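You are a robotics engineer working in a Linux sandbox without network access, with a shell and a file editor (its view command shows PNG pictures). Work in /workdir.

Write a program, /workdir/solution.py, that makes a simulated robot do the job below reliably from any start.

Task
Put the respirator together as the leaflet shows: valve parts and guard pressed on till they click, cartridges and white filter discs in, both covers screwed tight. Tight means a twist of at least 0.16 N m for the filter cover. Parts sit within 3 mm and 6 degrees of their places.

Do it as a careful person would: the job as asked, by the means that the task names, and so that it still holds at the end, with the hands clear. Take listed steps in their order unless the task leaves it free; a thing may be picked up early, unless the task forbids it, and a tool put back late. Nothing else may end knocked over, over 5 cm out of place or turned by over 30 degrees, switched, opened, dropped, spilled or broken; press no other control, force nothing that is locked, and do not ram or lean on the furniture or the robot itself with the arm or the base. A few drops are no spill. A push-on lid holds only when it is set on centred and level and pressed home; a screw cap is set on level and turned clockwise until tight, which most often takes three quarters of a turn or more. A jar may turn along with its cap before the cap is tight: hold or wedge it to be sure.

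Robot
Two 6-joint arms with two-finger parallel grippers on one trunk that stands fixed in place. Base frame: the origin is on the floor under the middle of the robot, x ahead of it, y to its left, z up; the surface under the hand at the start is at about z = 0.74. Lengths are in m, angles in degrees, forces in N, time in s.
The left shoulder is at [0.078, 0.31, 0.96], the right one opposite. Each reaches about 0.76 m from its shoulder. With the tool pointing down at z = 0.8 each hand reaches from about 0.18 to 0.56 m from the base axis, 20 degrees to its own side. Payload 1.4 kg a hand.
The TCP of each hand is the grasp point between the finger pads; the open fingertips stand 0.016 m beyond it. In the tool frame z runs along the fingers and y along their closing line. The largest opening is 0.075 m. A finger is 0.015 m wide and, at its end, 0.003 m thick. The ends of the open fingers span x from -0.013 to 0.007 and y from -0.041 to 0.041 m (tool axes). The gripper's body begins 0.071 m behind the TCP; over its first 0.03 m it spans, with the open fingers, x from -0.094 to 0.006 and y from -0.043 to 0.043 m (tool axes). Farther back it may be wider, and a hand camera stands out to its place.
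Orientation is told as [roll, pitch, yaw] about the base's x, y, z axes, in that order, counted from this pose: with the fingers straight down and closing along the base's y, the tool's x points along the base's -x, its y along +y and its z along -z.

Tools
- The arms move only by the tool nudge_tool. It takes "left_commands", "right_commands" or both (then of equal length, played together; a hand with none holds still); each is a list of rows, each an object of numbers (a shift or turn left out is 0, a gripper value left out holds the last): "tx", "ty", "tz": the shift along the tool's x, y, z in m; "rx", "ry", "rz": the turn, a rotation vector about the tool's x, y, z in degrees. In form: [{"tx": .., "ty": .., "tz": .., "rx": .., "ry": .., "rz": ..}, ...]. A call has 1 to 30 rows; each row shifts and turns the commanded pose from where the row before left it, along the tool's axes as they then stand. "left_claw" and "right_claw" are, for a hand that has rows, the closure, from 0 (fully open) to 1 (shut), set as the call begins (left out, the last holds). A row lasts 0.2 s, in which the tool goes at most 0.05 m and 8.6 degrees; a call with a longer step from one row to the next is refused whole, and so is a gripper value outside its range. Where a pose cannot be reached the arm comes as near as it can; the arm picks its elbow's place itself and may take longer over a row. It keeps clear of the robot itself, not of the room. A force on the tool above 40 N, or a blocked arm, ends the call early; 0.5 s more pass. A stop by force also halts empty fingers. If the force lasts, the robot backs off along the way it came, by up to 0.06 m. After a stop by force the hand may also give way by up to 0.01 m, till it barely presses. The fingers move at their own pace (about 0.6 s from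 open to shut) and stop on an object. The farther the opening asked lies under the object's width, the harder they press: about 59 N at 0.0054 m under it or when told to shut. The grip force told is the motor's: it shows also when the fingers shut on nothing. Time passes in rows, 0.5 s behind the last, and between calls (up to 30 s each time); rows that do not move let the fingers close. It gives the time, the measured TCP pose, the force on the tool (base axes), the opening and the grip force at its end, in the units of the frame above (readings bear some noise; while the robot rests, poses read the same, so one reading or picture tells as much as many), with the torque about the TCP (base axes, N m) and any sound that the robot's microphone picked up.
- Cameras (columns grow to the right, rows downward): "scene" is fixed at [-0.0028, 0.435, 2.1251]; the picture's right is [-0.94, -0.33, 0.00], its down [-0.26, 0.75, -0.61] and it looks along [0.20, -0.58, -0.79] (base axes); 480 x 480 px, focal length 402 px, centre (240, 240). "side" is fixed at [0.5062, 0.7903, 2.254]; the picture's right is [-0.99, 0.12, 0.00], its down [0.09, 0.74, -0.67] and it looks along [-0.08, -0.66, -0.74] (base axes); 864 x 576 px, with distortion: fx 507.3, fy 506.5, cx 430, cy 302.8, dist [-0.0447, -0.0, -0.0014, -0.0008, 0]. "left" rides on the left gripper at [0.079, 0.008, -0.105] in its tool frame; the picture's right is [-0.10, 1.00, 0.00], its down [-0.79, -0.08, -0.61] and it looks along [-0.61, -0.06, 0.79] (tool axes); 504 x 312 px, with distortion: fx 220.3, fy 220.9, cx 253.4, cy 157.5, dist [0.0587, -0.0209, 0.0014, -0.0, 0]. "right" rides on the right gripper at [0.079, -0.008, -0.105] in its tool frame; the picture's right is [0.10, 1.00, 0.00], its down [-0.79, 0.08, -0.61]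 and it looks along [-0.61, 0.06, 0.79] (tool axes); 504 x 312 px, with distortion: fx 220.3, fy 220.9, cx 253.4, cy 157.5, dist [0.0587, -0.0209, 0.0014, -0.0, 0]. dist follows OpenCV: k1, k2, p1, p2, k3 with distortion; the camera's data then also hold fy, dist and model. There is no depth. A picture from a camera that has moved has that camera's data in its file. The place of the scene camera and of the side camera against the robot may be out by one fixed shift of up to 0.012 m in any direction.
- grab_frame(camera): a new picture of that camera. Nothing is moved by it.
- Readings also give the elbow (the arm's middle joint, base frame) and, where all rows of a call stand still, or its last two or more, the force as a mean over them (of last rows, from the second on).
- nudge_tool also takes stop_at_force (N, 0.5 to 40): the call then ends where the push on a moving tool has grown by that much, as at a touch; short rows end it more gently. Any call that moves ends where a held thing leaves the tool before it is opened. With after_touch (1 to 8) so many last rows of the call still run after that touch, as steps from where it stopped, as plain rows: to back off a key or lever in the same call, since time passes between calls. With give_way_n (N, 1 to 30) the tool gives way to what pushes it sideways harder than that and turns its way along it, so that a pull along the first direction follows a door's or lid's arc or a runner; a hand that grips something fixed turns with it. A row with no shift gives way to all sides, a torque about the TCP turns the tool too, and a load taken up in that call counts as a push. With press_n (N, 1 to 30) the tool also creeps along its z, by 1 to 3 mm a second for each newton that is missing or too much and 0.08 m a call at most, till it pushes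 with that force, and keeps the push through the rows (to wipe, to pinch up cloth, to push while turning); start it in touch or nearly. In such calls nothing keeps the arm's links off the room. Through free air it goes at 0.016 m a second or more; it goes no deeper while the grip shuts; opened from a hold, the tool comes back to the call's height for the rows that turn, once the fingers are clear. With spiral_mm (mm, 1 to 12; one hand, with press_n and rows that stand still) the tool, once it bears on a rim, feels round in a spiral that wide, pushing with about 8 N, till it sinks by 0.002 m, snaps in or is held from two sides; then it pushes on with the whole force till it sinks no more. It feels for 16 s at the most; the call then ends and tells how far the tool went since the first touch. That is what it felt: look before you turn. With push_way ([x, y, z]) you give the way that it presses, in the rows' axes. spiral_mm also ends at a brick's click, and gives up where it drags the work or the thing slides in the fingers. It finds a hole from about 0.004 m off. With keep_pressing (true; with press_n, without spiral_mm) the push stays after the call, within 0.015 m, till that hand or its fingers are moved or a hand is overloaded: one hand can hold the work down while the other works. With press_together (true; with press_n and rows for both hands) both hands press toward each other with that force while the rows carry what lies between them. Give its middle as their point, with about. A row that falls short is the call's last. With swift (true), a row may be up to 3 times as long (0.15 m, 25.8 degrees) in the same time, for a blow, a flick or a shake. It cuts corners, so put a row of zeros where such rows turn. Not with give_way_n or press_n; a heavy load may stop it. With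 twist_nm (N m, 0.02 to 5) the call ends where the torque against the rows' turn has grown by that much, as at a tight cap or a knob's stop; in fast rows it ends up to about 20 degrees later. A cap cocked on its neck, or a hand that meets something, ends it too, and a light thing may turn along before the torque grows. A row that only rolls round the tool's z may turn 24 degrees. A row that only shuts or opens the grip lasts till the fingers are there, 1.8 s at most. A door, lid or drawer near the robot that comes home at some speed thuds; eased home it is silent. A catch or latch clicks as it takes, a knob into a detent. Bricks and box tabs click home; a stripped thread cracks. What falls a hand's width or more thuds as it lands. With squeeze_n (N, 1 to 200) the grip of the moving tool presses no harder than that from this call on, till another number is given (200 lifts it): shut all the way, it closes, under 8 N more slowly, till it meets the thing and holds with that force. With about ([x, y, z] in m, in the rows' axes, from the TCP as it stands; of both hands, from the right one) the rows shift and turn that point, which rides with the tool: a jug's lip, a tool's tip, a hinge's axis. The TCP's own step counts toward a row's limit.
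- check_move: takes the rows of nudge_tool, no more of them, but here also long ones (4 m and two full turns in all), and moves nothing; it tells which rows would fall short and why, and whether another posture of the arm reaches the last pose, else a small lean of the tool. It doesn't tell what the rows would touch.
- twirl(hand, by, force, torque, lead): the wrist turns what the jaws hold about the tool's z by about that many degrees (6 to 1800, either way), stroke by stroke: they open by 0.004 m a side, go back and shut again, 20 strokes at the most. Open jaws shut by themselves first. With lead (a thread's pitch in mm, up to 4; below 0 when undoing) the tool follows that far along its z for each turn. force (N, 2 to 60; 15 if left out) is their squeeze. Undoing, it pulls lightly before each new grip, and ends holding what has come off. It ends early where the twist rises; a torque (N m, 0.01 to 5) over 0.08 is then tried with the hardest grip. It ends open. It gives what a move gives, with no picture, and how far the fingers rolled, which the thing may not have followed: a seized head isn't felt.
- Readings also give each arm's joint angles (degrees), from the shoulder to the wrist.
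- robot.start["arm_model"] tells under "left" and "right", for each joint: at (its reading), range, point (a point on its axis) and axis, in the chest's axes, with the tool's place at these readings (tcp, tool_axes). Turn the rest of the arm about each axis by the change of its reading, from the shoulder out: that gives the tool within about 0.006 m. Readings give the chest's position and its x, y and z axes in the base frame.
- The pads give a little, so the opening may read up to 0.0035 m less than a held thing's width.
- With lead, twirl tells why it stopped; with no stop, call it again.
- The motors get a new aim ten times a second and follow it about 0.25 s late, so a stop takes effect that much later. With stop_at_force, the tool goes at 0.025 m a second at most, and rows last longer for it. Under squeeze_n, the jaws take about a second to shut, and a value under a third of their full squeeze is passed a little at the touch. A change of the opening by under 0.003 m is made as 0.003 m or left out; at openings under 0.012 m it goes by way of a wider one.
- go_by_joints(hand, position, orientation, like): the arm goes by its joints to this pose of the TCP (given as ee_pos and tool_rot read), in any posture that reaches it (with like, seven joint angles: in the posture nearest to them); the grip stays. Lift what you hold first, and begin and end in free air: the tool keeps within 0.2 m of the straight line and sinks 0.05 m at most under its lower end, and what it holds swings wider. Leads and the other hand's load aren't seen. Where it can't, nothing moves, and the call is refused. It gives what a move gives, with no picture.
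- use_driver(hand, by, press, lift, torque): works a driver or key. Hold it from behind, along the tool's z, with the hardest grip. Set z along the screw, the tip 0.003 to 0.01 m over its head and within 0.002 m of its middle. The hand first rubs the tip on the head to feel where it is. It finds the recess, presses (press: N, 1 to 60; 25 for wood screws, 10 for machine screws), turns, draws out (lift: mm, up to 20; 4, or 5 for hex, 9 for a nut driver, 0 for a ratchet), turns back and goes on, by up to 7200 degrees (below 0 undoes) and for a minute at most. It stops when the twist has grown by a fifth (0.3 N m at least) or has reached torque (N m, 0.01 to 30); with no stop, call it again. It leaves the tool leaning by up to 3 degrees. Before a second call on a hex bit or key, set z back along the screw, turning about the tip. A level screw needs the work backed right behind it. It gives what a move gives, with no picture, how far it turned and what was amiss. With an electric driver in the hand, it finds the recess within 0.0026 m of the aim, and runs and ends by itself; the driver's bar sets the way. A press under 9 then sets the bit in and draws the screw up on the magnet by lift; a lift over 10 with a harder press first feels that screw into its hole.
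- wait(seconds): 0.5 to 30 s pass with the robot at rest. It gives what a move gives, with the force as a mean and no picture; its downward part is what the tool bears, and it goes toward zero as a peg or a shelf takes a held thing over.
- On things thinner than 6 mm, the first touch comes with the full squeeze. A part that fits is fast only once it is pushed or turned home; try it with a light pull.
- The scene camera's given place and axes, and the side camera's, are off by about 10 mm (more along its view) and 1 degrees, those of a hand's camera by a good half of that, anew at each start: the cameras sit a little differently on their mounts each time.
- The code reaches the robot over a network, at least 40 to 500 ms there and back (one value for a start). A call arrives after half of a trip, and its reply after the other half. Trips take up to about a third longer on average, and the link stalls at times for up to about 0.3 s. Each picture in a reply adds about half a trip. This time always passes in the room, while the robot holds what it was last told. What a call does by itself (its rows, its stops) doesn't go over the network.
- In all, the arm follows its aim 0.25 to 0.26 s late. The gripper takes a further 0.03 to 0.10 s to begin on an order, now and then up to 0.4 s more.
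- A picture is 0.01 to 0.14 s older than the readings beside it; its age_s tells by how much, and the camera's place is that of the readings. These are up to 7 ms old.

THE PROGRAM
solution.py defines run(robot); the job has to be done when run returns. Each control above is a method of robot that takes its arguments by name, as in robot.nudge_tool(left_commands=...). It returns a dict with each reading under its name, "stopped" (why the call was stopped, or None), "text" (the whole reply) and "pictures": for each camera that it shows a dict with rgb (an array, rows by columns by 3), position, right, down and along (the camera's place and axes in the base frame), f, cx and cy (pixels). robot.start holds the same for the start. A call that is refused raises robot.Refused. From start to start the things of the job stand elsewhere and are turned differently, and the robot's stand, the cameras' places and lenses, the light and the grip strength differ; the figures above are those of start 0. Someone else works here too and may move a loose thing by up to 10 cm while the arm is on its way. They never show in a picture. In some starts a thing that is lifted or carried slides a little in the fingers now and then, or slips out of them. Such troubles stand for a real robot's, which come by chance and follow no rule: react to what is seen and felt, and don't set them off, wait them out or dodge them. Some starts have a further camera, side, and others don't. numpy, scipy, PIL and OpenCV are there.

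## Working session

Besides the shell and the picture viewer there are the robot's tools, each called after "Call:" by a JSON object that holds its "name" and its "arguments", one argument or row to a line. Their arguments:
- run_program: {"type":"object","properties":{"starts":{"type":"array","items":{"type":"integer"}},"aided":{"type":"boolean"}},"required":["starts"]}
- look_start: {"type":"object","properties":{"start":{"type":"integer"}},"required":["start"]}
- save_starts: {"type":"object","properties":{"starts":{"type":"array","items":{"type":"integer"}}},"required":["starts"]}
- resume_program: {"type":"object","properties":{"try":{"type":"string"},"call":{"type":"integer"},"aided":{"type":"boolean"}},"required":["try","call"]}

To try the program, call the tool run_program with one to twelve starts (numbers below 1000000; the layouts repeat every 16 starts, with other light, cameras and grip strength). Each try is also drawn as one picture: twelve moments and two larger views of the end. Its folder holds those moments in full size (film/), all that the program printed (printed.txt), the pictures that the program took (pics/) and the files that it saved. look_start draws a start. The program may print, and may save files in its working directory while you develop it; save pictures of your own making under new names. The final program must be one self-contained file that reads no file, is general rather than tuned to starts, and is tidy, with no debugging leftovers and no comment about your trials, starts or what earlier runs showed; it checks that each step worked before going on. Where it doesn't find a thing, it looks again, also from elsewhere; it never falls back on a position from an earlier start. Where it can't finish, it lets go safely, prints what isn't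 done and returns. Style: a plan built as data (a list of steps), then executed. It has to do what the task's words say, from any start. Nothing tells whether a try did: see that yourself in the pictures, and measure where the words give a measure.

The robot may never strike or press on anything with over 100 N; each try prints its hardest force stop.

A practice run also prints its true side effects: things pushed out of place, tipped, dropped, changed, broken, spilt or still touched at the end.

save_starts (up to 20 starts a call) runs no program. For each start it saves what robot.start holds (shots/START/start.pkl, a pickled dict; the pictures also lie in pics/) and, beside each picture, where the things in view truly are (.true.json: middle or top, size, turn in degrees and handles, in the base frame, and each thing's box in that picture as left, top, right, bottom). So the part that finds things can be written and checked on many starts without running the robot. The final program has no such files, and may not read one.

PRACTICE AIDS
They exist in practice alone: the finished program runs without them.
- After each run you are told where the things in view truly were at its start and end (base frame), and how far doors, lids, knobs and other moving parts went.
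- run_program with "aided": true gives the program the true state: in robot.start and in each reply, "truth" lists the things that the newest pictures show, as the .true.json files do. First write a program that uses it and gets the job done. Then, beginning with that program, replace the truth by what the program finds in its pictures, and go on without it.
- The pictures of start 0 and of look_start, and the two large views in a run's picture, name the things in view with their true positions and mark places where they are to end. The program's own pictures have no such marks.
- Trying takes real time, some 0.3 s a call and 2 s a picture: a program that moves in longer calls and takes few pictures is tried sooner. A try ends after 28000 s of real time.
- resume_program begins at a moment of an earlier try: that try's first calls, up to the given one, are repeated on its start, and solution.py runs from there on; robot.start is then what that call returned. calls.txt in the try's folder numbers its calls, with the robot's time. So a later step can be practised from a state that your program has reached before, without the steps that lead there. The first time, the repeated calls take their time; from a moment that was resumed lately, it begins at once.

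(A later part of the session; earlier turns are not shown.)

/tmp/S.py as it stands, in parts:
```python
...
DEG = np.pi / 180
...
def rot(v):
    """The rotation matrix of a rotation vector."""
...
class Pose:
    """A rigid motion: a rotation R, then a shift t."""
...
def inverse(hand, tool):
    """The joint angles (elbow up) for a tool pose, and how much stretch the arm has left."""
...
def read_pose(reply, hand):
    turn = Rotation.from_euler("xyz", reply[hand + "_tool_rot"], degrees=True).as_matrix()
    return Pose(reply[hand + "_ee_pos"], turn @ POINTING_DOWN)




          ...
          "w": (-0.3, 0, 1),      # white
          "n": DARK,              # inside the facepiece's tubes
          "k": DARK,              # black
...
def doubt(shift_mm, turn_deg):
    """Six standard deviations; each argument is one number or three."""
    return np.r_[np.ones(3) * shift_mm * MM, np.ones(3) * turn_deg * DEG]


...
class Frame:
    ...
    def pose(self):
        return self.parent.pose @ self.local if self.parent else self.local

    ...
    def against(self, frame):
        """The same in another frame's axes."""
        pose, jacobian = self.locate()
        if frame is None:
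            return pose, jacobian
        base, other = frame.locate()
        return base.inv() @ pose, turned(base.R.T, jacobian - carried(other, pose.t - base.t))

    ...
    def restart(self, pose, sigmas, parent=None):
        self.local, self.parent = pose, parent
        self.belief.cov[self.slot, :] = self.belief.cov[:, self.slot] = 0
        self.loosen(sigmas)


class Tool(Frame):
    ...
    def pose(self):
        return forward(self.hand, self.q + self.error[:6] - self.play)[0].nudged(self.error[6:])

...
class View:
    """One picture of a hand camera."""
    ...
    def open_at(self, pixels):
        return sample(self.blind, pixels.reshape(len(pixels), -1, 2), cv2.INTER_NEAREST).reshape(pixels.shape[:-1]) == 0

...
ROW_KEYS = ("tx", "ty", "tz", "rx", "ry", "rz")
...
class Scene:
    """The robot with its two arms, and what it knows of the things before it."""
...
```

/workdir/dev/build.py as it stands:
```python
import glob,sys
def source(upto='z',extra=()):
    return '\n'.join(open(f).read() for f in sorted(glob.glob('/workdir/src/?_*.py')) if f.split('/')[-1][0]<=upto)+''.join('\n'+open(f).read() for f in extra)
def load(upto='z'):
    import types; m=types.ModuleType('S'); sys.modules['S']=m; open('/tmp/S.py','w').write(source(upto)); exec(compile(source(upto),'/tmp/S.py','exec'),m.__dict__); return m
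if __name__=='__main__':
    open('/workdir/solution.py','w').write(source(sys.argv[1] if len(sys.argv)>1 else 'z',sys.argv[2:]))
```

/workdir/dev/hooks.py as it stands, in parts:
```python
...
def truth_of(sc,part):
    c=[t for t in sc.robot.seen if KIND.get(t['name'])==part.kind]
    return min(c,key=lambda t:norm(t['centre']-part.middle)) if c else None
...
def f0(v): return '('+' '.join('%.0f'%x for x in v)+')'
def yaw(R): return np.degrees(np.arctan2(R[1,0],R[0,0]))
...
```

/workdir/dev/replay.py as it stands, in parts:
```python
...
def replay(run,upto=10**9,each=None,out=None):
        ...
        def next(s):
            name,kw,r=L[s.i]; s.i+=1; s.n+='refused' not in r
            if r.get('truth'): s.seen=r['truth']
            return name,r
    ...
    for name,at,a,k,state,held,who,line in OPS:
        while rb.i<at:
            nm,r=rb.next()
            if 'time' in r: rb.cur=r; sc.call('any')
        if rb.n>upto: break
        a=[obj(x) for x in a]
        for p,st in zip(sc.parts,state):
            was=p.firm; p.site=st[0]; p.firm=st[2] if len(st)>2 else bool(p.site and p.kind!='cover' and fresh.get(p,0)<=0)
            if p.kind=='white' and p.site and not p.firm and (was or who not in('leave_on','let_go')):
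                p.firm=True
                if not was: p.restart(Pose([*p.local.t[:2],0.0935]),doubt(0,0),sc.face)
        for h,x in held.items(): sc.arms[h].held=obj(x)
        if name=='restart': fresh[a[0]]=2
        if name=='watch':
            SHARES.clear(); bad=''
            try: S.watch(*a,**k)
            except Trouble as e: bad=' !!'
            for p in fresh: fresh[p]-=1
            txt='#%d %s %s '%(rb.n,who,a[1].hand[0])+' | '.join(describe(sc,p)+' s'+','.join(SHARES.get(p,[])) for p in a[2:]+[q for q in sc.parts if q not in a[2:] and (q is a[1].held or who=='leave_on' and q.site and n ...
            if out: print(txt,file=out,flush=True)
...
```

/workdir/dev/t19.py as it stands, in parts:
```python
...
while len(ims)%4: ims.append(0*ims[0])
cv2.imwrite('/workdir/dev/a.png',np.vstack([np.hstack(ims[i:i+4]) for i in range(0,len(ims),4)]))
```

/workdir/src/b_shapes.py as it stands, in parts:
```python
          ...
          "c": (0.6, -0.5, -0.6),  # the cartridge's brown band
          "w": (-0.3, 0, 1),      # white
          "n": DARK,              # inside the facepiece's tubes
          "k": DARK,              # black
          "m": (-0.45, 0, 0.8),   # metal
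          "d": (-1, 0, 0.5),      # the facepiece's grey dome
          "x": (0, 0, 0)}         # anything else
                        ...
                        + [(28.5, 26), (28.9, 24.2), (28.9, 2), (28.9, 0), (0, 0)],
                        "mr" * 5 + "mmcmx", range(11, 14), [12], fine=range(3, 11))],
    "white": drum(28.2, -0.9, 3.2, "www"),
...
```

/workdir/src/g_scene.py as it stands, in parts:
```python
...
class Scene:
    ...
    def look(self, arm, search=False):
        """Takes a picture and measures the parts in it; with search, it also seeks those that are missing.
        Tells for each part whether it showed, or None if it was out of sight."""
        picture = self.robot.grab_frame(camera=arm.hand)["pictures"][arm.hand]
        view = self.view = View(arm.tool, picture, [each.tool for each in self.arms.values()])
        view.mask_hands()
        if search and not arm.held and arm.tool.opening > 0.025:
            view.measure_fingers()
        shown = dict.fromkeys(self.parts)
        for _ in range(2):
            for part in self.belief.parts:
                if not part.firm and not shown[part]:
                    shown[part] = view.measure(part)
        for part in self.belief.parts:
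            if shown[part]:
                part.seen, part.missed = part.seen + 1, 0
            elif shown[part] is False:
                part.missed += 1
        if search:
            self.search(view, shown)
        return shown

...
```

```bash
cd /workdir; cat > dev/jq.py <<'E'
import sys; sys.path.insert(0,'/workdir/dev')
import build,pickle; S=build.load('z'); from S import *
np.set_printoptions(precision=1,suppress=True,linewidth=200)
run,hand,a,b=sys.argv[1],sys.argv[2],int(sys.argv[3]),int(sys.argv[4])
L=pickle.load(open(f'/workdir/runs/{run}/log.pkl','rb')); n=0
for name,kw,r in L[1:]:
    n+='refused' not in r
    if name=='nudge_tool' and hand+'_commands' in kw and a<=n<=b:
        p=read_pose(r,hand); q=inverse(hand,p)[0]; mv=np.sum([[x.get(k,0) for k in ROW_KEYS] for x in kw[hand+'_commands']],0)
        print(n,len(kw[hand+'_commands']),'q',q/DEG,'p',p.t*1000,'mv',mv*[1e3,1e3,1e3,1,1,1],[k[:90] for k in r if 'joints allow' in k or 'clear' in k])
E
python3 dev/jq.py 030_start21 right 1059 1080; python3 dev/jq.py 030_start21 right 469 487
```

```text
1060 21 q [47.8 34.  73.1 58.8 87.2 -3.3] p [348.6  26.2 920.8] mv [-319.8  382.1  110.6   -7.5  -10.2  -46.2] ["right joints allow a turn about the tool's z of"]
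1062 2 q [47.7 34.7 74.1 56.  87.1 -3.4] p [353.5  31.1 911.7] mv [ 2.9 -1.6 13.6 -0.1  0.1  0.4] ["right joints allow a turn about the tool's z of"]
1064 4 q [47.8 36.2 78.5 50.8 87.1 -3.1] p [352.1  30.6 881.2] mv [ 8.3 -0.5 28.5 -0.1  0.5  0.1] ["right joints allow a turn about the tool's z of"]
1066 7 q [48.1 36.2 79.2 49.  88.  -4.1] p [355.6  33.2 878.7] mv [-3.3 -0.8  2.2  1.2 -0.9 -1.8] ["right joints allow a turn about the tool's z of"]
1067 7 q [48.4 36.2 79.9 49.2 88.8 -5.1] p [353.   29.8 875.6] mv [ 4.6 -0.  -1.2  0.6  0.7 -1.3] ["right joints allow a turn about the tool's z of"]
1068 5 q [48.7 36.2 80.5 48.8 89.3 -6.1] p [351.8  28.4 872.6] mv [ 0.2  0.1  0.3  0.5 -0.3 -1.3] ["right joints allow a turn about the tool's z of"]
1069 4 q [49.  35.1 81.  48.1 89.9 -7.1] p [353.9  29.8 879. ] mv [-5.6 -0.6 -9.   0.6 -2.  -1.2] ["right joints allow a turn about the tool's z of"]
1070 6 q [49.2 35.2 81.5 47.7 90.3 -8.1] p [352.7  29.  875.7] mv [ 6.1  1.   8.7  0.1  1.5 -1.3] ["right joints allow a turn about the tool's z of"]
1071 5 q [49.7 35.2 82.  46.2 91.  -8.8] p [354.9  33.  874.6] mv [-4.4 -0.3  0.8  0.6 -1.3 -1.2] ["right joints allow a turn about the tool's z of"]
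1072 5 q [50.1 35.2 82.6 46.3 91.7 -9.7] p [352.5  30.3 872. ] mv [ 4.5  0.9 -1.2  0.7  0.9 -1.3] ["right joints allow a turn about the tool's z of"]
1073 4 q [ 50.2  34.4  82.9  46.2  92.  -10.7] p [353.1  29.7 876.5] mv [-3.6 -1.  -8.7  0.8 -1.4 -1.1] ["right joints allow a turn about the tool's z of"]
1075 7 q [ 50.5  34.5  83.2  44.6  92.2 -11.7] p [355.4  34.8 875.2] mv [ 0.6  1.5 14.6 -0.2  0.3 -1.2] ["right joints allow a turn about the tool's z of"]
1076 8 q [ 51.   34.6  83.8  44.9  93.2 -12.5] p [352.5  31.4 872. ] mv [ 5.   1.2 -0.2  0.3  1.2 -1.4] ["right joints allow a turn about the tool's z of"]
1077 6 q [ 51.4  34.6  84.4  44.3  93.8 -13.4] p [351.7  31.7 869.9] mv [ 0.2  0.3  0.3  0.9 -0.1 -1.3] ["right joints allow a turn about the tool's z of"]
1078 8 q [ 51.9  34.7  85.   42.3  94.5 -14.2] p [354.1  36.  867.2] mv [-2.4  0.6  7.3  0.9 -0.6 -1.2] ["right joints allow a turn about the tool's z of"]
1079 8 q [ 52.3  34.7  85.7  42.4  95.7 -15. ] p [352.   32.9 864.7] mv [ 4.4  1.2 -1.4  0.6  0.8 -1.3] ["right joints allow a turn about the tool's z of"]
1080 6 q [ 52.8  34.6  86.7  41.9  96.7 -15.8] p [350.2  30.3 861.1] mv [ 0.2  0.3  0.2  0.9 -0.1 -1.2] ["right joints allow a turn about the tool's z of"]
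470 12 q [16.1 54.7 39.6 62.7 88.   8. ] p [ 573.7 -139.6  916. ] mv [-328.4 -133.4   54.5   -4.6  -20.9   -7.7] ["right joints allow a turn about the tool's z of"]
472 4 q [15.8 67.9 37.7 57.3 88.   7.7] p [ 581.5 -140.3  808.7] mv [ 25.1 -11.8  99.3   1.1   4.9   0.5] ["right joints allow a turn about the tool's z of"]
474 4 q [15.8 68.9 42.3 52.3 88.1  7.8] p [ 579.1 -140.8  780.1] mv [11.7 -1.9 28.5 -0.1  0.3  0.2] ["right joints allow a turn about the tool's z of"]
476 3 q [15.8 68.9 42.  51.7 88.2  7.6] p [ 583.1 -140.5  781.5] mv [-2.3 -1.4  0.4  0.5 -0.6 -0. ] ["right joints allow a turn about the tool's z of"]
477 2 q [15.8 69.1 42.9 51.8 88.2  7.7] p [ 578.3 -142.   775.7] mv [ 5.6 -1.  -1.1  0.3  1.3  0. ] ["right joints allow a turn about the tool's z of"]
478 4 q [15.8 68.7 42.8 51.2 88.3  7.8] p [ 581.9 -140.6  779.8] mv [-12.2   2.6  -9.   -0.6  -2.5  -0.1] ["right joints allow a turn about the tool's z of"]
480 4 q [15.8 68.9 43.2 51.2 88.1  7.7] p [ 579.5 -141.3  776.4] mv [13.3 -0.1 13.6 -0.4  2.5  0.1] ["right joints allow a turn about the tool's z of"]
481 4 q [15.7 69.2 43.  50.3 87.4  7.7] p [ 582.7 -138.7  774.9] mv [ 0.6  1.1  6.8 -0.5 -0.1 -0. ] ["right joints allow a turn about the tool's z of"]
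482 5 q [15.8 70.  43.  50.8 87.3  7.7] p [ 577.6 -139.7  767. ] mv [ 6.9 -1.1  3.4  0.2  1.5  0.1] ["right joints allow a turn about the tool's z of"]
483 2 q [15.8 70.  42.6 51.7 87.4  7.8] p [ 576.3 -140.5  768.9] mv [ -9.6   0.4 -15.    0.3  -1.7  -0.1] ["right joints allow a turn about the tool's z of"]
484 2 q [15.7 69.9 41.1 51.9 87.5  7.8] p [ 583.  -138.9  776.9] mv [-0.9 -0.5  3.9  0.1 -0.4 -0. ] ["right joints allow a turn about the tool's z of"]
485 5 q [15.7 70.3 42.2 52.6 87.7  7.7] p [ 573.6 -142.2  767.5] mv [15.  -2.7 10.4  0.5  3.1  0.1] ["right joints allow a turn about the tool's z of"]
486 3 q [15.7 70.3 42.2 52.3 87.6  7.7] p [ 575.3 -141.5  768. ] mv [-9.9  3.7 -3.4 -1.  -2.2 -0.1] ["right joints allow a turn about the tool's z of"]
```

```bash
cd /workdir; cat > dev/jq.py <<'E'
import sys; sys.path.insert(0,'/workdir/dev')
import build,pickle; S=build.load('z'); from S import *
np.set_printoptions(precision=1,suppress=True,linewidth=200)
def track(run,hand):
    L=pickle.load(open(f'/workdir/runs/{run}/log.pkl','rb')); n=0; cmd=read_pose(L[0][2],hand); last=L[0][2]
    for name,kw,r in L[1:]:
        n+='refused' not in r
        if name=='go_by_joints' and kw['hand']==hand and 'refused' not in r: cmd=read_pose(last,hand); yield n,name,cmd,r,''
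        if name=='nudge_tool' and hand+'_commands' in kw and 'refused' not in r:
            for x in kw[hand+'_commands']:
                m=np.array([x.get(k,0) for k in ROW_KEYS]); cmd=cmd@Pose(m[:3],rot(m[3:]*DEG))
            why=r['stopped'] or next((k for k in r if 'out of reach' in k),None)
            if why: cmd=read_pose(r,hand)
            yield n,len(kw[hand+'_commands']),cmd,r,why or ''
        if 'time' in r: last=r
if __name__=='__main__':
    run,hand,a,b=sys.argv[1],sys.argv[2],int(sys.argv[3]),int(sys.argv[4])
    for n,rows,cmd,r,why in track(run,hand):
        if a<=n<=b:
            p=read_pose(r,hand); q=inverse(hand,p)[0]; print(n,rows,'q',np.delete(r[hand+'_joint angles'],2),'lag',(inverse(hand,cmd)[0]-q)/DEG,why[:150])
E
python3 dev/jq.py 030_start21 right 469 487; python3 dev/jq.py 030_start21 right 1005 1070
```

```text
470 12 q [16.1 54.6 39.9 62.5 87.9  8. ] lag [-0.1  0.9 -0.8  0.5 -0.2 -0.2] 
472 4 q [15.8 68.  37.5 57.5 88.   7.6] lag [-0.2  0.7 -1.4  0.3  0.1  0.1] 
474 4 q [15.8 68.8 42.4 52.3 88.   7.8] lag [-0.2  0.2  0.2 -0.9 -0.1  0.1] 
476 3 q [15.8 68.9 42.  51.7 88.1  7.7] lag [-0.1  0.1  0.5 -0.7  0.4  0.3] 
477 2 q [15.8 69.  43.  51.6 88.2  7.7] lag [-0.1 -0.  -0.4  0.5  0.5  0.2] 
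478 4 q [15.8 68.7 42.7 51.2 88.3  7.8] lag [-0.2 -0.9 -0.4 -0.2  0.1  0.1] 
480 4 q [15.8 68.8 43.2 51.2 88.1  7.7] lag [-0.1  0.8 -0.7  0.3 -0.4  0.3] 
481 4 q [15.7 69.2 42.9 50.4 87.4  7.7] lag [-0.1  1.2 -0.5  0.3 -0.2  0.2] 
482 5 q [15.8 70.  43.1 50.8 87.3  7.7] lag [-0.1  0.9 -0.6  0.7 -0.1  0.3] 
483 2 q [15.7 69.9 42.7 51.6 87.4  7.7] lag [-0.1 -0.9 -0.1  0.1  0.3  0.1] 
484 2 q [15.7 69.9 41.1 51.9 87.5  7.8] lag [-0.1 -0.5  1.4 -0.9  0.4  0.1] 
485 5 q [15.7 70.3 42.2 52.7 87.7  7.7] lag [-0.1  0.9 -0.2  0.3  0.3  0.2] 
486 3 q [15.7 70.4 42.  52.4 87.6  7.7] lag [-0.1  0.3 -0.1 -1.1 -0.3  0.3] 
1005 5 q [ 39.3  26.3 143.2 -53.4  75.4  -7.5] lag [-0.3  0.1 -0.2  0.8  2.  -0.1] 
1006 6 q [ 36.3  16.9 153.9 -53.5  73.3  -8.8] lag [-0.1 -0.8  0.2  0.4  1.7 -0.2] 
1007 6 q [ 35.9  -5.7 148.4 -26.1  71.1  -8.9] lag [ 0.3 -0.3 -1.4  1.7  2.1  0.1] 
1009 14 q [-2.  29.9 78.3 49.7 86.8 -5.1] lag [-0.8 -0.7  0.6  0.4  1.7  1. ] 
1011 13 q [-27.8  -2.6 107.1  72.8  88.1 -31.6] lag [-0.4 -2.6  1.2  1.2  1.5  1.6] 
1016 18 q [ 46.4 -11.9 153.4 -27.3  91.    0.2] lag [ 0.8  0.1 -0.4  0.6  2.4  0.4] 
1018 4 q [ 47.2   9.1 160.2 -54.4  91.5   0.4] lag [ 0.6  1.1 -0.1 -0.1  2.4  0.5] 
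1020 3 q [ 46.6  14.6 156.3 -55.9  90.7   0.3] lag [-0.1  0.9 -0.9  0.4  2.   0.4] 
1022 5 q [ 45.9  20.3 150.5 -56.   90.3   0.3] lag [-0.2  0.8 -0.9  1.4  1.5 -0. ] 
1024 5 q [ 45.8  25.2 144.7 -55.2  90.2   0.2] lag [-0.3  1.  -0.9  1.4  1.5 -0.2] 
1042 5 q [ 46.2  25.2 144.4 -55.2  88.8   0.5] lag [-0.7  0.9 -0.7  1.6  3.1 -0.4] 
1043 6 q [ 45.5  15.8 155.9 -56.4  88.8   0.4] lag [-0.1 -0.2 -0.4  1.4  2.8 -0.4] 
1044 6 q [ 45.2  -8.1 150.8 -28.8  85.5   0.4] lag [ 0.4  1.  -1.6  1.4  3.4  0.1] 
1046 15 q [-1.9 30.3 77.6 49.9 85.3 -5.6] lag [-1.  -1.1  1.3  0.2  3.   1. ] 
1048 12 q [-27.8  -1.2 106.5  72.5  87.1 -32.6] lag [-0.5 -3.9  1.7  1.6  2.4  2.3] 
1052 8 q [-2.6 12.3 99.9 57.7 87.6  5.2] lag [ 0.5 -1.2  0.5  0.2  3.1  2.7] 
1054 7 q [-27.6  -1.2 107.   72.   87.1 -32.3] lag [-0.4 -4.   1.6  1.7  2.5  2.2] 
1060 21 q [47.7 34.  73.1 58.8 87.1 -3.4] lag [-0.5  3.2 -2.9  1.   2.2  1.8] 
1062 2 q [47.7 34.7 74.1 56.  87.1 -3.4] lag [-0.7  3.  -1.6  1.1  2.1  2. ] 
1064 4 q [47.8 36.2 78.5 50.8 87.1 -3.2] lag [-0.8  2.7 -1.3  0.8  1.9  1.7] 
1066 7 q [48.1 36.2 79.2 49.  88.  -4.1] lag [-0.7  2.8 -1.7  1.2  2.3  1.4] 
1067 7 q [48.4 36.2 79.9 49.2 88.7 -5.1] lag [-0.7  2.4 -1.7  1.4  2.3  1.4] 
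1068 5 q [48.7 36.2 80.5 48.9 89.3 -6. ] lag [-0.6  2.  -1.6  1.   2.3  1.4] 
1069 4 q [49.  35.1 80.9 48.1 89.9 -7.1] lag [-0.6  1.4 -1.5  0.8  2.3  1.4] 
1070 6 q [49.3 35.2 81.6 47.7 90.3 -8. ] lag [-0.6  2.4 -1.5  1.1  2.2  1.4] 
```

```bash
cd /workdir; python3 dev/jq.py 030_start21 right 695 1006 | cut -c1-230; grep -n "right" runs/030_start21/log.txt | grep -v "^.*>>" | sed -n 1,12p | cut -c1-330
```

```text
696 20 q [-28.   -4.2 107.3  74.   89.  -30.5] lag [-0.5 -1.1  1.   0.3  0.2 -0.2] 
826 22 q [ 16.1   5.4 131.    0.9  36.8 -45.1] lag [ 0.6  0.2  0.9 -1.2 -0.   0.3] 
828 4 q [ 16.2  17.8 137.7 -18.1  36.8 -45.1] lag [ 0.6  0.6  0.7 -0.8  0.1  0.2] 
830 3 q [ 19.7  20.9 137.  -23.   38.5 -41.2] lag [ 0.6  0.5 -0.3 -0.9  0.9  0.7] 
832 5 q [ 23.4  24.4 134.9 -27.3  41.4 -37.2] lag [ 0.6  0.7 -0.4 -1.2  0.8  0.8] 
834 5 q [ 27.   28.1 132.3 -30.9  44.1 -33.8] lag [ 0.4  0.7 -0.4 -1.3  0.6  0.8] 
903 5 q [ 27.3  28.5 131.6 -30.9  44.  -33.7] lag [ 0.1  0.4  0.2 -1.3  0.7  0.6] 
904 6 q [ 20.4  22.2 136.2 -24.3  39.6 -40.4] lag [-0.1 -0.8  0.9 -0.4 -0.3  0.3] 
905 6 q [ 20.2   7.6 129.5  -2.8  39.3 -40.9] lag [ 0.2 -1.1 -0.   0.1  0.3  0.5] 
907 19 q [-2.8 28.9 78.8 49.9 88.1 -4.5] lag [-0.1  0.2  0.2  0.1  0.3  0.4] 
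909 13 q [-28.1  -4.3 107.5  73.4  89.1 -30.2] lag [-0.2 -0.9  0.8  0.5  0.6  0.1] 
914 18 q [ 33.9 -10.4 151.4 -24.6  73.3 -10.4] lag [ 0.9 -0.3  0.5 -0.9  0.2  0.5] 
916 4 q [ 34.2   9.6 158.6 -51.7  73.3 -10.2] lag [ 0.8  1.2  0.5 -1.2  0.6  0.5] 
918 3 q [ 35.6  15.  154.9 -52.8  74.   -9.9] lag [ 0.7  1.  -0.5 -1.2  1.   0.8] 
920 5 q [ 37.1  20.9 149.4 -53.6  75.4  -8.8] lag [ 0.6  0.6 -0.6 -0.6  0.8  0.5] 
922 5 q [ 38.4  25.9 143.9 -53.6  76.5  -8.4] lag [ 0.7  0.4 -0.8  1.   1.1  0.8] 
1005 5 q [ 39.3  26.3 143.2 -53.4  75.4  -7.5] lag [-0.3  0.1 -0.2  0.8  2.  -0.1] 
1006 6 q [ 36.3  16.9 153.9 -53.5  73.3  -8.8] lag [-0.1 -0.8  0.2  0.4  1.7 -0.2] 
162:!! #255 put_down: the right arm does not reach
163:!! #255 fit: the right arm does not reach
```

```bash
cd /workdir; for r in runs/029_* runs/030_*; do echo -n "$(basename $r): "; awk '/^>> .* fit /{k=$0; sub(/.* fit /,"",k); split(k,w," "); kind=(k~/seat into/)?"seat":(k~/orange/)?"or":(k~/guard/)?"gu":(k~/blue/)?"bl":(k~/white/)?"wh":(k~/cartridge/)?"ca":"co"} /^>> .* lower_in/{on=1; n=0; match($0,/#[0-9]+/); s=substr($0,RSTART+1,RLENGTH-1); next} on&&/ relax /{n++} on&&(/^>>/||/leave_on/||/^!!/){match($0,/#[0-9]+/); e=substr($0,RSTART+1,RLENGTH-1); if ($0~/leave_on/) n--; printf "%s:%d(%d) ",kind,n,e-s; on=0}' $r/log.txt; echo; done; grep -h "lower_in:15[12]" runs/030_start2[123]/log.txt | grep -E ":1521" | grep -oE "(seat|oran|guar|blue|cart) on\([^)]*\) t[0-9.]+ true\([^)]*\) t[0-9]+" | sort | head -40
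```

```text
029_start1: seat:0(25) or:1(56) gu:0(32) bl:0(29) 
029_start4: seat:0(20) or:0(29) gu:0(27) gu:0(17) gu:0(34) gu:0(20) gu:0(30) gu:0(49) bl:0(33) bl:1(51) ca:1(33) wh:1(39) wh:1(20) co:1(32) co:0(39) 
030_start16: seat:0(24) or:1(50) gu:0(36) bl:0(22) bl:0(32) ca:0(43) ca:0(32) wh:0(16) wh:0(19) co:4(149) co:10(231) co:10(250) co:2(85) 
030_start18: seat:2(72) or:2(74) gu:0(32) bl:0(37) bl:0(33) ca:0(32) ca:0(39) wh:0(17) wh:0(20) co:10(298) co:10(352) co:0(42) co:10(441) 
030_start19: 
030_start21: seat:1(34) or:0(29) gu:0(31) bl:0(29) bl:0(24) ca:0(26) ca:0(28) wh:0(17) wh:0(16) co:1(61) 
030_start22: seat:0(24) or:0(23) gu:0(37) bl:0(30) bl:0(29) ca:0(27) ca:0(25) wh:0(23) wh:0(19) co:0(36) 
030_start23: seat:0(41) or:0(37) gu:0(29) bl:0(26) bl:0(36) ca:0(28) ca:0(33) wh:0(18) wh:0(18) co:5(206) 
blue on(-0.1 0.5 55.9) t3.0 true(-0.2 0.2 56.0) t2
blue on(-0.2 -0.6 55.4) t2.2 true(0.4 0.9 55.0) t1
blue on(-1.3 -0.5 54.0) t1.8 true(-0.3 0.7 55.0) t0
blue on(0.2 -0.6 54.2) t1.1 true(0.1 -0.5 55.0) t0
blue on(0.3 0.1 55.4) t0.6 true(0.2 1.5 55.0) t1
blue on(0.5 -0.5 56.7) t1.9 true(-1.0 -0.0 56.0) t4
cart on(-0.4 0.2 64.1) t0.3 true(-0.1 0.3 66.0) t1
cart on(-0.5 -0.1 64.3) t0.9 true(0.5 0.6 66.0) t1
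cart on(0.3 -0.3 64.3) t0.8 true(-0.4 -0.3 66.0) t1
cart on(0.4 -0.6 63.2) t1.3 true(-0.7 1.5 66.0) t0
cart on(0.4 0.8 64.4) t0.5 true(-0.7 1.1 66.0) t1
cart on(0.5 -0.2 65.9) t1.2 true(1.1 0.7 66.0) t0
guar on(-0.1 1.1 49.9) t0.4 true(-0.5 0.4 52.0) t3
guar on(-0.7 1.1 50.3) t2.0 true(-0.0 0.6 52.0) t3
guar on(1.3 -1.5 50.8) t0.2 true(0.2 -1.0 51.0) t1
oran on(-0.1 0.1 66.6) t1.9 true(-0.0 -0.4 68.0) t0
oran on(0.8 -1.4 66.1) t2.4 true(0.1 -0.0 68.0) t1
oran on(1.4 -0.9 67.4) t1.0 true(-0.7 -0.4 68.0) t1
seat on(-1.5 2.9 53.0) t0.4 true(-0.0 -0.4 53.0) t0
seat on(-1.8 3.2 58.9) t0.7 true(-2.0 3.6 58.0) t1
seat on(0.8 -1.0 54.5) t0.3 true(0.1 -0.0 53.0) t1
seat on(1.1 -0.4 53.5) t0.6 true(0.3 -0.5 53.0) t1
```

```bash
cd /workdir; cat > dev/t23.py <<'E'
import sys; sys.path.insert(0,'/workdir/dev')
from replay import *
import S
ims=[]
_borders=View.borders; LAST=[]
def borders(v,px,n,s,reach):
    r=_borders(v,px,n,s,reach); LAST[:]=[px,r,v.open_at(px)]; return r
View.borders=borders
_try=Scene.try_at
def try_(sc,view,part,pose,shown):
    LAST.clear(); r=_try(sc,view,part,pose,shown)
    if part.kind=='facepiece' and LAST and sc.robot.n>1200:
        t=truth_of(sc,part); print(sc.robot.n,f0(pose.t*1000),'%.0f'%yaw(pose.R),t and (t['centre'],t['yaw']),r,np.mean(view.found.get(part,np.nan)))
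        px,(off,st),op=LAST; c=px.mean(0).astype(int); k=2; x0,y0=c-90
        im=np.pad(view.rgb,((200,200),(200,200),(0,0)))[y0+200:y0+380,x0+200:x0+380]
        im=cv2.resize(np.clip(255*(im/255)**0.7,0,255).astype(np.uint8),None,fx=k,fy=k,interpolation=cv2.INTER_CUBIC)
        for u,o,t,q in zip(px,off,st,op):
            if q: cv2.circle(im,tuple(np.round((u-[x0,y0]+.5)*k-.5).astype(int)),1,(0,255,0) if t>2.5 and abs(o)<1.1 else (255,0,0),-1)
        im=np.ascontiguousarray(im[::-1,::-1,::-1]); cv2.putText(im,'%d %.2f'%(sc.robot.n,np.mean(view.found.get(part,np.nan))),(4,14),0,0.5,(0,255,255),1); ims.append(im)
    return r
Scene.try_at=try_
replay('030_start23',1300,None,open('/tmp/rp23.txt','w'))
ims=ims[:12]
while len(ims)%4: ims.append(0*ims[0])
cv2.imwrite('/workdir/dev/a.png',np.vstack([np.hstack(ims[i:i+4]) for i in range(0,len(ims),4)]))
E
(OMP_NUM_THREADS=1 python3 dev/replay.py 030_start16 800 > /tmp/o16.txt 2>&1 &) ; time OMP_NUM_THREADS=1 python3 dev/t23.py 2>&1 | tail -20
```

```text
Traceback (most recent call last):
  File "/workdir/dev/t23.py", line 25, in <module>
    cv2.imwrite('/workdir/dev/a.png',np.vstack([np.hstack(ims[i:i+4]) for i in range(0,len(ims),4)]))
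                                     ~~~~~~~~~^^^^^^^^^^^^^^^^^^^^^^^^^^^^^^^^^^^^^^^^^^^^^^^^^^^^^^
ValueError: need at least one array to concatenate
real	0m42.471s
user	0m40.961s
sys	0m0.740s
```

```bash
cd /workdir; grep -E "^#(12[0-9][0-9]) " /tmp/rp23.txt | cut -c1-150 | head -20; grep -E "^#(70|71|72|73|74|83|84|85|86|87|88|89|90|91)[0-9] " /tmp/rp23.txt | sed -E 's/face\([^|]*err\([^)]*\) t[0-9]+ y-?[0-9]+/f/' | cut -c1-110
```

```text
#1200 tighten l face(378 -59 787) t1 y91 err(-6 -4 0) t0 y93 s72
#1202 tighten l face(378 -59 787) t1 y91 err(-6 -4 0) t0 y93 s64
#1217 tighten l face(383 -64 787) t1 y89 err(10 -2 0) t0 y74 s34!,13!,51! | cove on(-1.4 1.5 72.1) t2.1 true(-0.1 0.6 69.5) t0 y300 s86 !!
#1225 search fa275/1 co91/0
#1227 search fa276/0 co92/0
#1230 tighten l face(368 -66 788) t2 y72 err(-5 -4 1) t0 y74 s69
#1232 tighten r face(368 -65 787) t1 y72 err(-5 -3 0) t0 y74 s54
#1234 tighten r face(369 -65 787) t1 y72 err(-4 -3 0) t0 y74 s57
#1236 tighten r face(369 -65 788) t1 y72 err(-4 -3 1) t0 y74 s59
#1238 tighten r face(369 -65 787) t1 y72 err(-4 -3 0) t0 y74 s43!,44!,48!
#1240 tighten l face(379 -51 787) t2 y82 err(-6 -4 0) t0 y83 s14!,16!,64
#1246 search fa280/0 co95/0
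#1248 search fa281/0 co95/0
#1250 search fa282/0 co96/0
#1253 search fa283/0 co97/0
#1256 search fa284/0 co98/0
#1259 search fa285/0 co99/0
#1262 search fa286/0 co99/0
#1265 search fa287/0 co100/0
#1268 search fa288/0 co100/0
#702 take l cove(455 304 760) t7 err(4 -5 -1) t7 s76
#704 take l cove(455 304 760) t7 err(4 -4 -1) t8 s79
#706 take l cove(452 304 813) t7 err(4 -4 0) t8 s78
#709 lower_in l f s76 | cove on(2.9 3.3 128.7) t1.3 true(3.4 3.7 127.5) t1 y300 s84
#711 lower_in l f s74 | cove on(0.8 -2.0 122.6) t0.1 true(1.6 -1.4 121.5) t1 y300 s81
#713 lower_in l f s73 | cove on(-0.1 -0.7 108.5) t0.2 true(0.6 -0.4 107.5) t1 y300 s83
#720 lower_in l f s74 | cove on(0.8 -0.3 100.8) t1.2 true(0.6 -0.4 98.5) t1 y300 s85
#724 lower_in l f s77 | cove on(-0.2 -0.7 99.9) t1.4 true(-0.4 -0.5 97.5) t1 y300 s88
#728 lower_in l f s79 | cove on(0.7 0.2 93.0) t2.4 true(0.6 -0.4 90.5) t0 y300 s91
#732 lower_in l f s75 | cove on(-0.6 -0.7 91.1) t2.2 true(-1.4 -0.5 88.5) t0 y300 s90
#736 lower_in l f s75 | cove on(0.3 1.2 84.2) t2.7 true(-0.5 0.5 81.5) t1 y300 s91
#740 lower_in l f s76 | cove on(-0.3 0.1 82.9) t2.3 true(0.6 -1.4 80.5) t1 y300 s92
#744 lower_in l f s76 | cove on(-0.8 -1.7 80.6) t2.3 true(-0.3 -2.5 78.5) t1 y300 s90
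#746 lower_in l f s75 | cove on(-0.9 -1.6 80.4) t2.2 true(-0.3 -3.5 78.5) t0 y300 s93
#832 lower_in l f s79 | cove on(0.0 2.4 104.7) t0.8 true(0.5 0.6 102.5) t1 y300 s85
#836 lower_in l f s74 | cove on(1.5 2.1 98.8) t1.6 true(1.5 0.6 95.5) t1 y300 s89
#839 lower_in l f s75 | cove on(0.8 5.6 98.9) t2.2 true(0.3 4.5 95.5) t0 y300 s89
#843 lower_in l f s73 | cove on(1.3 6.1 95.1) t2.6 true(1.3 4.6 92.5) t0 y300 s89
#847 lower_in l f s69 | cove on(0.8 3.2 93.7) t2.8 true(0.3 4.5 92.5) t0 y300 s87
#849 lower_in l f s71 | cove on(0.8 2.0 93.6) t2.8 true(0.4 3.5 91.5) t0 y300 s87
#857 lower_in l f s63 | cove on(0.0 3.6 105.3) t1.8 true(-0.7 5.5 101.5) t1 y300 s89
#861 lower_in l f s81 | cove on(-1.1 5.7 100.4) t2.0 true(-0.7 4.5 97.5) t1 y300 s87
#865 lower_in l f s72 | cove on(0.7 5.6 98.9) t2.3 true(0.3 4.5 95.5) t1 y300 s89
#869 lower_in l f s71 | cove on(-0.8 4.3 94.1) t2.2 true(-0.6 3.5 90.5) t1 y300 s90
#873 lower_in l f s78 | cove on(-0.2 3.6 87.0) t3.4 true(-0.7 4.5 83.5) t1 y300 s90
#876 lower_in l f s72 | cove on(-0.5 3.0 82.5) t3.4 true(-0.6 3.5 79.5) t1 y300 s90
#880 lower_in l f s75 | cove on(-0.8 3.0 81.2) t3.4 true(-0.6 3.5 78.5) t1 y300 s92
#882 lower_in l f s72 | cove on(-0.9 3.2 81.2) t3.3 true(-0.6 3.5 78.5) t1 y300 s92
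#886 lower_in l f s60 | cove on(0.9 0.4 102.6) t2.0 true(1.5 1.6 99.5) t2 y300 s89
#888 lower_in l f s60 | cove on(0.8 0.8 102.9) t2.2 true(1.5 1.6 99.5) t2 y300 s90
#892 lower_in l f s76 | cove on(-0.4 0.5 100.6) t1.7 true(-0.4 -0.5 97.5) t2 y300 s87
#895 lower_in l f s78 | cove on(0.9 -0.3 94.5) t2.2 true(0.6 -1.4 91.5) t2 y300 s88
#899 lower_in l f s78 | cove on(0.2 0.6 94.0) t2.1 true(-0.4 -0.5 90.5) t2 y300 s91
#902 lower_in l f s69 | cove on(0.8 1.5 86.2) t2.9 true(0.5 0.6 82.5) t2 y300 s95
#906 lower_in l f s77 | cove on(-0.7 -0.2 84.7) t2.9 true(-1.4 -0.5 80.5) t2 y300 s92
#910 lower_in l f s78 | cove on(-0.0 2.8 79.3) t2.9 true(-0.5 1.5 75.5) t1 y300 s92
#912 lower_in l f s75 | cove on(-0.1 2.7 78.7) t2.6 true(-0.5 1.5 75.5) t1 y300 s94
#916 leave_on l f s70 | cove on(-0.6 1.4 77.8) t2.2 true(-0.5 0.5 75.5) t0 y283 s93
#918 leave_on l f s79 | cove on(-1.0 1.2 77.8) t2.4 true(-0.5 0.5 75.5) t0 y283 s95
```

```bash
cd /workdir; OMP_NUM_THREADS=1 python3 dev/ov.py 030_start23 2 1.7 711 724 740 912; cat /tmp/o16.txt | tail -4
```

```text
white     on   right n  2  out/side/z (-0.8 -0.2 1.3) sd (0.0 0.0 0.0) share min 0.86 face 0.80
white     held left  n  3  out/side/z (-0.9 -0.9 1.4) sd (1.6 0.3 0.7) share min 0.80 face 0.68
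white     on   left  n  2  out/side/z (-2.6 -0.0 1.6) sd (0.0 0.0 0.0) share min 0.84 face 0.71
cover     held left  n 37  out/side/z (-1.0 -1.4 1.4) sd (0.5 0.4 0.8) share min 0.72 face 0.56
```

View /workdir/dev/a.png

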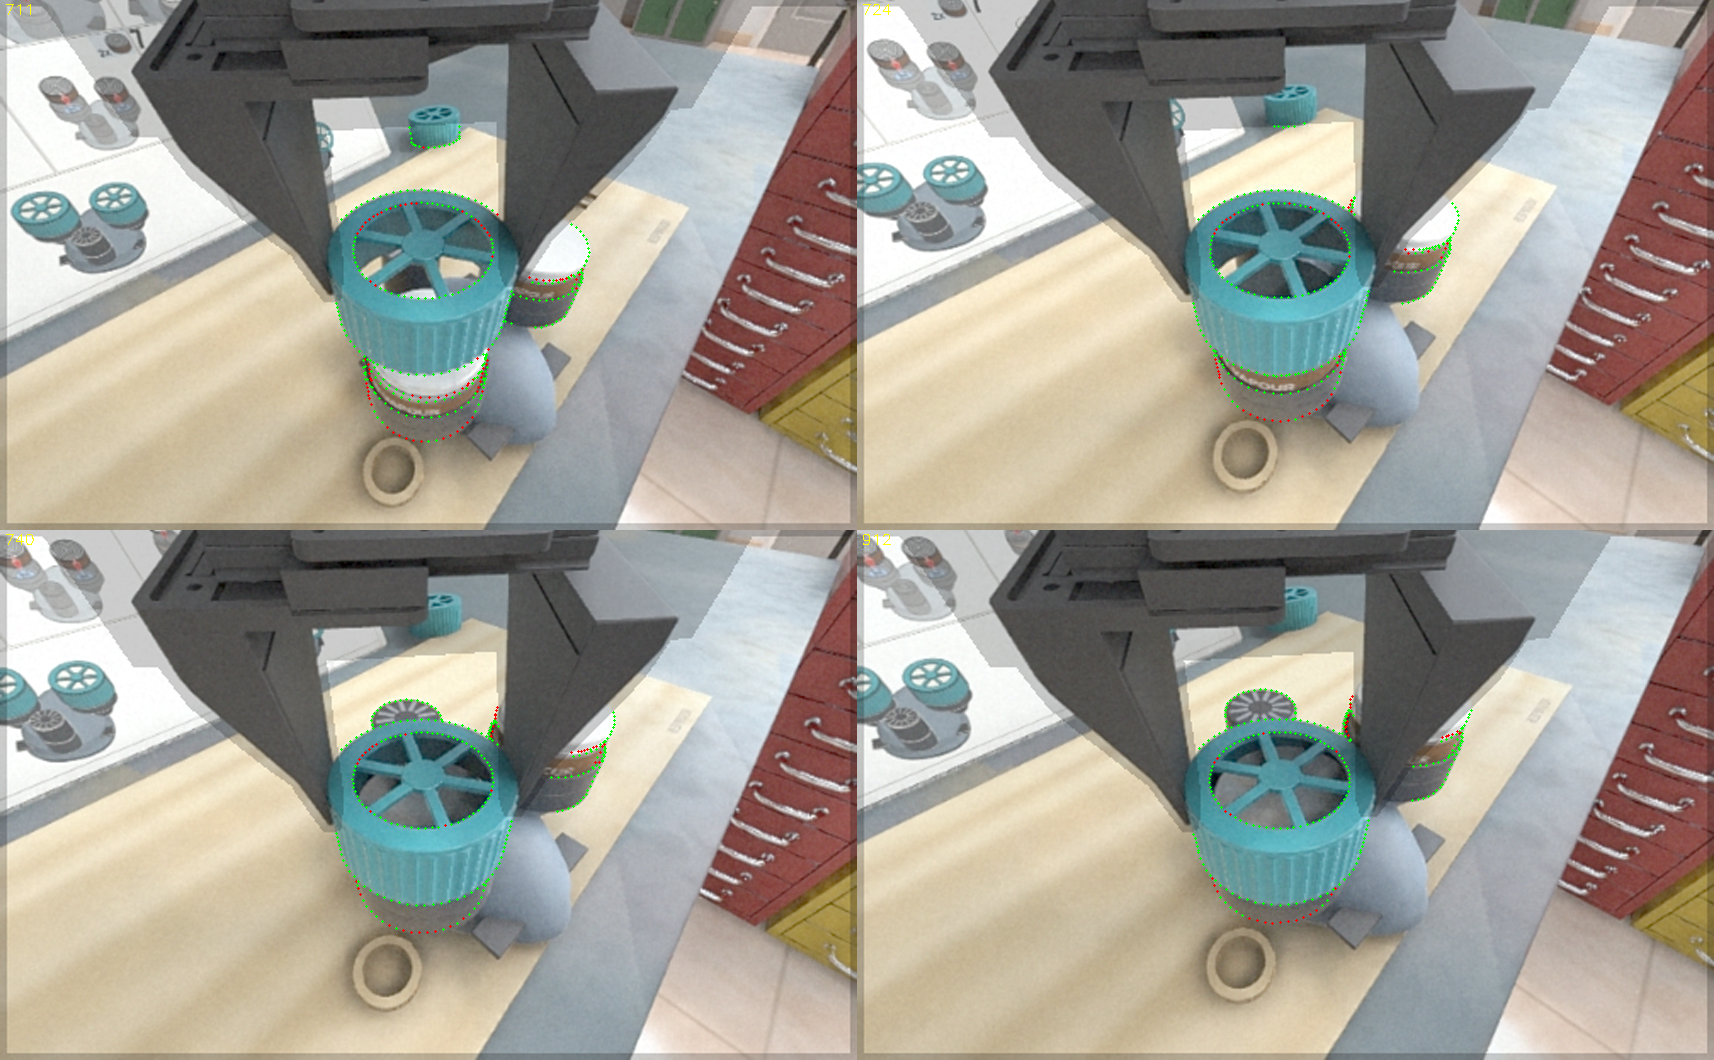

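```bash
cd /workdir; cp -r src /tmp/src_030b; python3 - <<'E'
import re
def sub(f,a,b,n=1):
    s=open(f).read(); assert s.count(a)>=1,(f,a); 
    if n==1: assert s.count(a)==1,(f,a,s.count(a))
    open(f,'w').write(s.replace(a,b))
B='src/b_shapes.py'
sub(B,'''          "w": (-0.3, 0, 1),      # white
''','''          "w": (-0.35, 0, 0.95),  # white, and bright metal
''')
sub(B,'''          "m": (-0.45, 0, 0.8),   # metal
''','')
sub(B,'"mr" * 5 + "mmcmx"','"wr" * 5 + "wwcwx"')
G='src/g_scene.py'
sub(G,'''        for _ in range(2):
            for part in self.belief.parts:
                if not part.firm and not shown[part]:
''','''        for _ in range(2):
            for part in sorted(self.belief.parts, key=lambda part: part.site is None):
                if not part.firm and not shown[part]:
''')
R='dev/replay.py'
sub(R,'''            if p.kind=='white' and p.site and not p.firm and (was or who not in('leave_on','let_go')):
                p.firm=True
                if not was: p.restart(Pose([*p.local.t[:2],0.0935]),doubt(0,0),sc.face)
''','''            if run<'031' and p.kind=='white' and p.site and not getattr(p,'pinned',0) and who not in('leave_on','let_go'):
                p.pinned=1; p.restart(Pose([*p.local.t[:2],0.0935]),doubt((0.7,0.7,0.2),0.2),sc.face)
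        if run<'031' and os.environ.get('CALM') and who=='lower_in' and name=='loosen' and (h:=next(x.held for x in sc.arms.values() if x.held)).against(sc.face)[0].t[2]>{'cover':.082,'white':.097,'cartridge':.08,'guard':.06}.get(h.kind,0): continue
''')
E
for s in 16 18 21; do OMP_NUM_THREADS=1 CALM=1 python3 dev/replay.py 030_start$s $((s==16?800:s==18?1000:830)) > /tmp/o$s.txt 2>&1; done & for s in 22 23; do OMP_NUM_THREADS=1 CALM=1 python3 dev/replay.py 030_start$s $((s==22?700:920)) > /tmp/o$s.txt 2>&1; done; wait; for s in 16 18 21 22 23; do echo $s; grep -E "^(cover|white|cart)" /tmp/o$s.txt; done
```

```text
16
cartridge held right n  9  out/side/z (-0.0 0.2 -1.0) sd (0.5 0.4 0.5) share min 0.82 face 0.72
cartridge on   right n  2  out/side/z (0.2 -0.1 -0.5) sd (0.0 0.0 0.0) share min 0.85 face 0.80
cartridge held left  n  8  out/side/z (-0.3 -1.0 0.0) sd (0.4 0.8 0.7) share min 0.89 face 0.62
cartridge on   left  n  2  out/side/z (-0.6 -0.4 0.4) sd (0.0 0.0 0.0) share min 0.90 face 0.66
white     held right n  4  out/side/z (0.4 0.6 1.8) sd (0.6 0.6 0.3) share min 0.64 face 0.81
white     on   right n  2  out/side/z (0.2 0.4 1.4) sd (0.3 0.1 0.1) share min 1.00 face 0.80
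white     held left  n  3  out/side/z (-0.8 -1.0 1.3) sd (1.5 0.3 0.6) share min 0.86 face 0.64
white     on   left  n  4  out/side/z (0.2 -1.0 1.6) sd (0.7 0.3 0.1) share min 0.91 face 0.69
cover     held left  n 37  out/side/z (-0.7 -1.2 0.7) sd (0.4 0.4 0.8) share min 0.71 face 0.52
18
cartridge held right n 19  out/side/z (1.4 -0.2 -1.0) sd (0.7 0.5 0.3) share min 0.95 face 0.76
cartridge on   right n  4  out/side/z (0.6 0.0 -0.4) sd (0.1 0.2 0.4) share min 0.94 face 0.82
white     held right n  4  out/side/z (1.6 0.2 3.2) sd (0.3 0.4 3.1) share min 0.82 face 0.85
white     on   right n  2  out/side/z (1.6 -0.4 1.4) sd (0.0 0.0 0.0) share min 1.00 face 0.81
white     held left  n  5  out/side/z (-0.1 0.0 2.1) sd (0.5 0.4 0.2) share min 0.82 face 0.79
white     on   left  n  4  out/side/z (0.0 0.9 1.5) sd (0.8 0.6 0.1) share min 0.95 face 0.79
cover     held right n 64  out/side/z (0.6 -0.7 0.9) sd (0.5 0.6 0.6) share min 0.73 face 0.76
21
cartridge held right n  8  out/side/z (1.5 0.2 -1.8) sd (1.0 0.8 0.5) share min 0.91 face 0.81
cartridge on   right n  2  out/side/z (0.8 0.9 -1.5) sd (0.0 0.0 0.0) share min 0.93 face 0.83
cartridge held left  n  8  out/side/z (1.8 -0.5 -1.9) sd (0.7 0.3 0.3) share min 0.86 face 0.57
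cartridge on   left  n  2  out/side/z (0.6 -0.4 -1.1) sd (0.1 0.0 0.2) share min 0.87 face 0.83
white     held right n  3  out/side/z (2.4 -0.2 1.5) sd (2.3 0.6 0.9) share min 0.81 face 0.71
white     on   right n  2  out/side/z (0.4 -0.6 1.6) sd (0.0 0.0 0.0) share min 1.00 face 0.75
white     held left  n  4  out/side/z (-1.2 -1.4 2.9) sd (0.5 0.7 0.9) share min 0.71 face 0.67
white     on   left  n  8  out/side/z (-0.6 -0.6 1.6) sd (1.4 0.6 0.1) share min 0.77 face 0.70
cover     held left  n 17  out/side/z (-0.9 -0.4 1.4) sd (0.4 0.5 0.6) share min 0.72 face 0.53
cover     on   left  n  2  out/side/z (-0.6 0.4 -1.2) sd (0.1 0.0 0.0) share min 0.87 face 0.75
22
cartridge on   left  n  2  out/side/z (-0.0 -1.0 -0.6) sd (0.0 0.0 0.1) share min 0.88 face 0.79
cartridge held right n 11  out/side/z (313.0 327.9 9.2) sd (20.0 56.0 32.6) share min 1.00 face 0.58
cartridge on   right n  2  out/side/z (0.3 1.1 0.2) sd (0.0 0.0 0.1) share min 0.93 face 0.84
white     held left  n  4  out/side/z (0.8 -0.5 2.1) sd (1.0 0.7 0.2) share min 0.70 face 0.84
white     on   left  n  6  out/side/z (-0.5 -0.2 1.5) sd (0.4 0.9 0.1) share min 0.94 face 0.71
white     held right n  4  out/side/z (-0.8 1.4 1.9) sd (1.5 0.3 1.4) share min 0.90 face 0.81
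white     on   right n  4  out/side/z (-0.1 0.6 1.6) sd (1.0 0.2 0.2) share min 1.00 face 0.77
cover     held left  n  9  out/side/z (-0.5 -0.4 1.1) sd (0.9 0.7 0.4) share min 0.74 face 0.67
cover     on   left  n  2  out/side/z (-1.2 -0.4 0.4) sd (0.1 0.1 0.1) share min 0.87 face 0.71
23
cartridge held right n  8  out/side/z (1.8 -0.4 -2.6) sd (0.6 0.6 0.7) share min 0.89 face 0.79
cartridge on   right n  2  out/side/z (2.2 -0.8 -2.4) sd (0.1 0.0 0.0) share min 0.93 face 0.91
cartridge held left  n  9  out/side/z (2.7 -0.7 -2.1) sd (0.6 0.4 0.8) share min 0.93 face 0.72
cartridge on   left  n  2  out/side/z (0.9 -0.1 -0.6) sd (0.0 0.0 0.1) share min 0.93 face 0.82
white     held right n  4  out/side/z (1.9 0.2 1.1) sd (0.2 0.6 0.4) share min 0.67 face 0.85
white     on   right n  2  out/side/z (0.9 -0.2 1.3) sd (0.0 0.0 0.0) share min 1.00 face 0.85
white     held left  n  4  out/side/z (0.9 0.1 0.5) sd (0.9 0.4 0.3) share min 0.88 face 0.77
white     on   left  n  8  out/side/z (0.6 0.6 1.4) sd (0.3 1.1 0.2) share min 0.84 face 0.59
cover     held left  n 48  out/side/z (1.7 0.3 0.8) sd (2.0 1.7 0.5) share min 0.78 face 0.56
cover     on   left  n  2  out/side/z (0.4 0.3 0.4) sd (0.1 0.2 0.4) share min 0.95 face 0.59
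```

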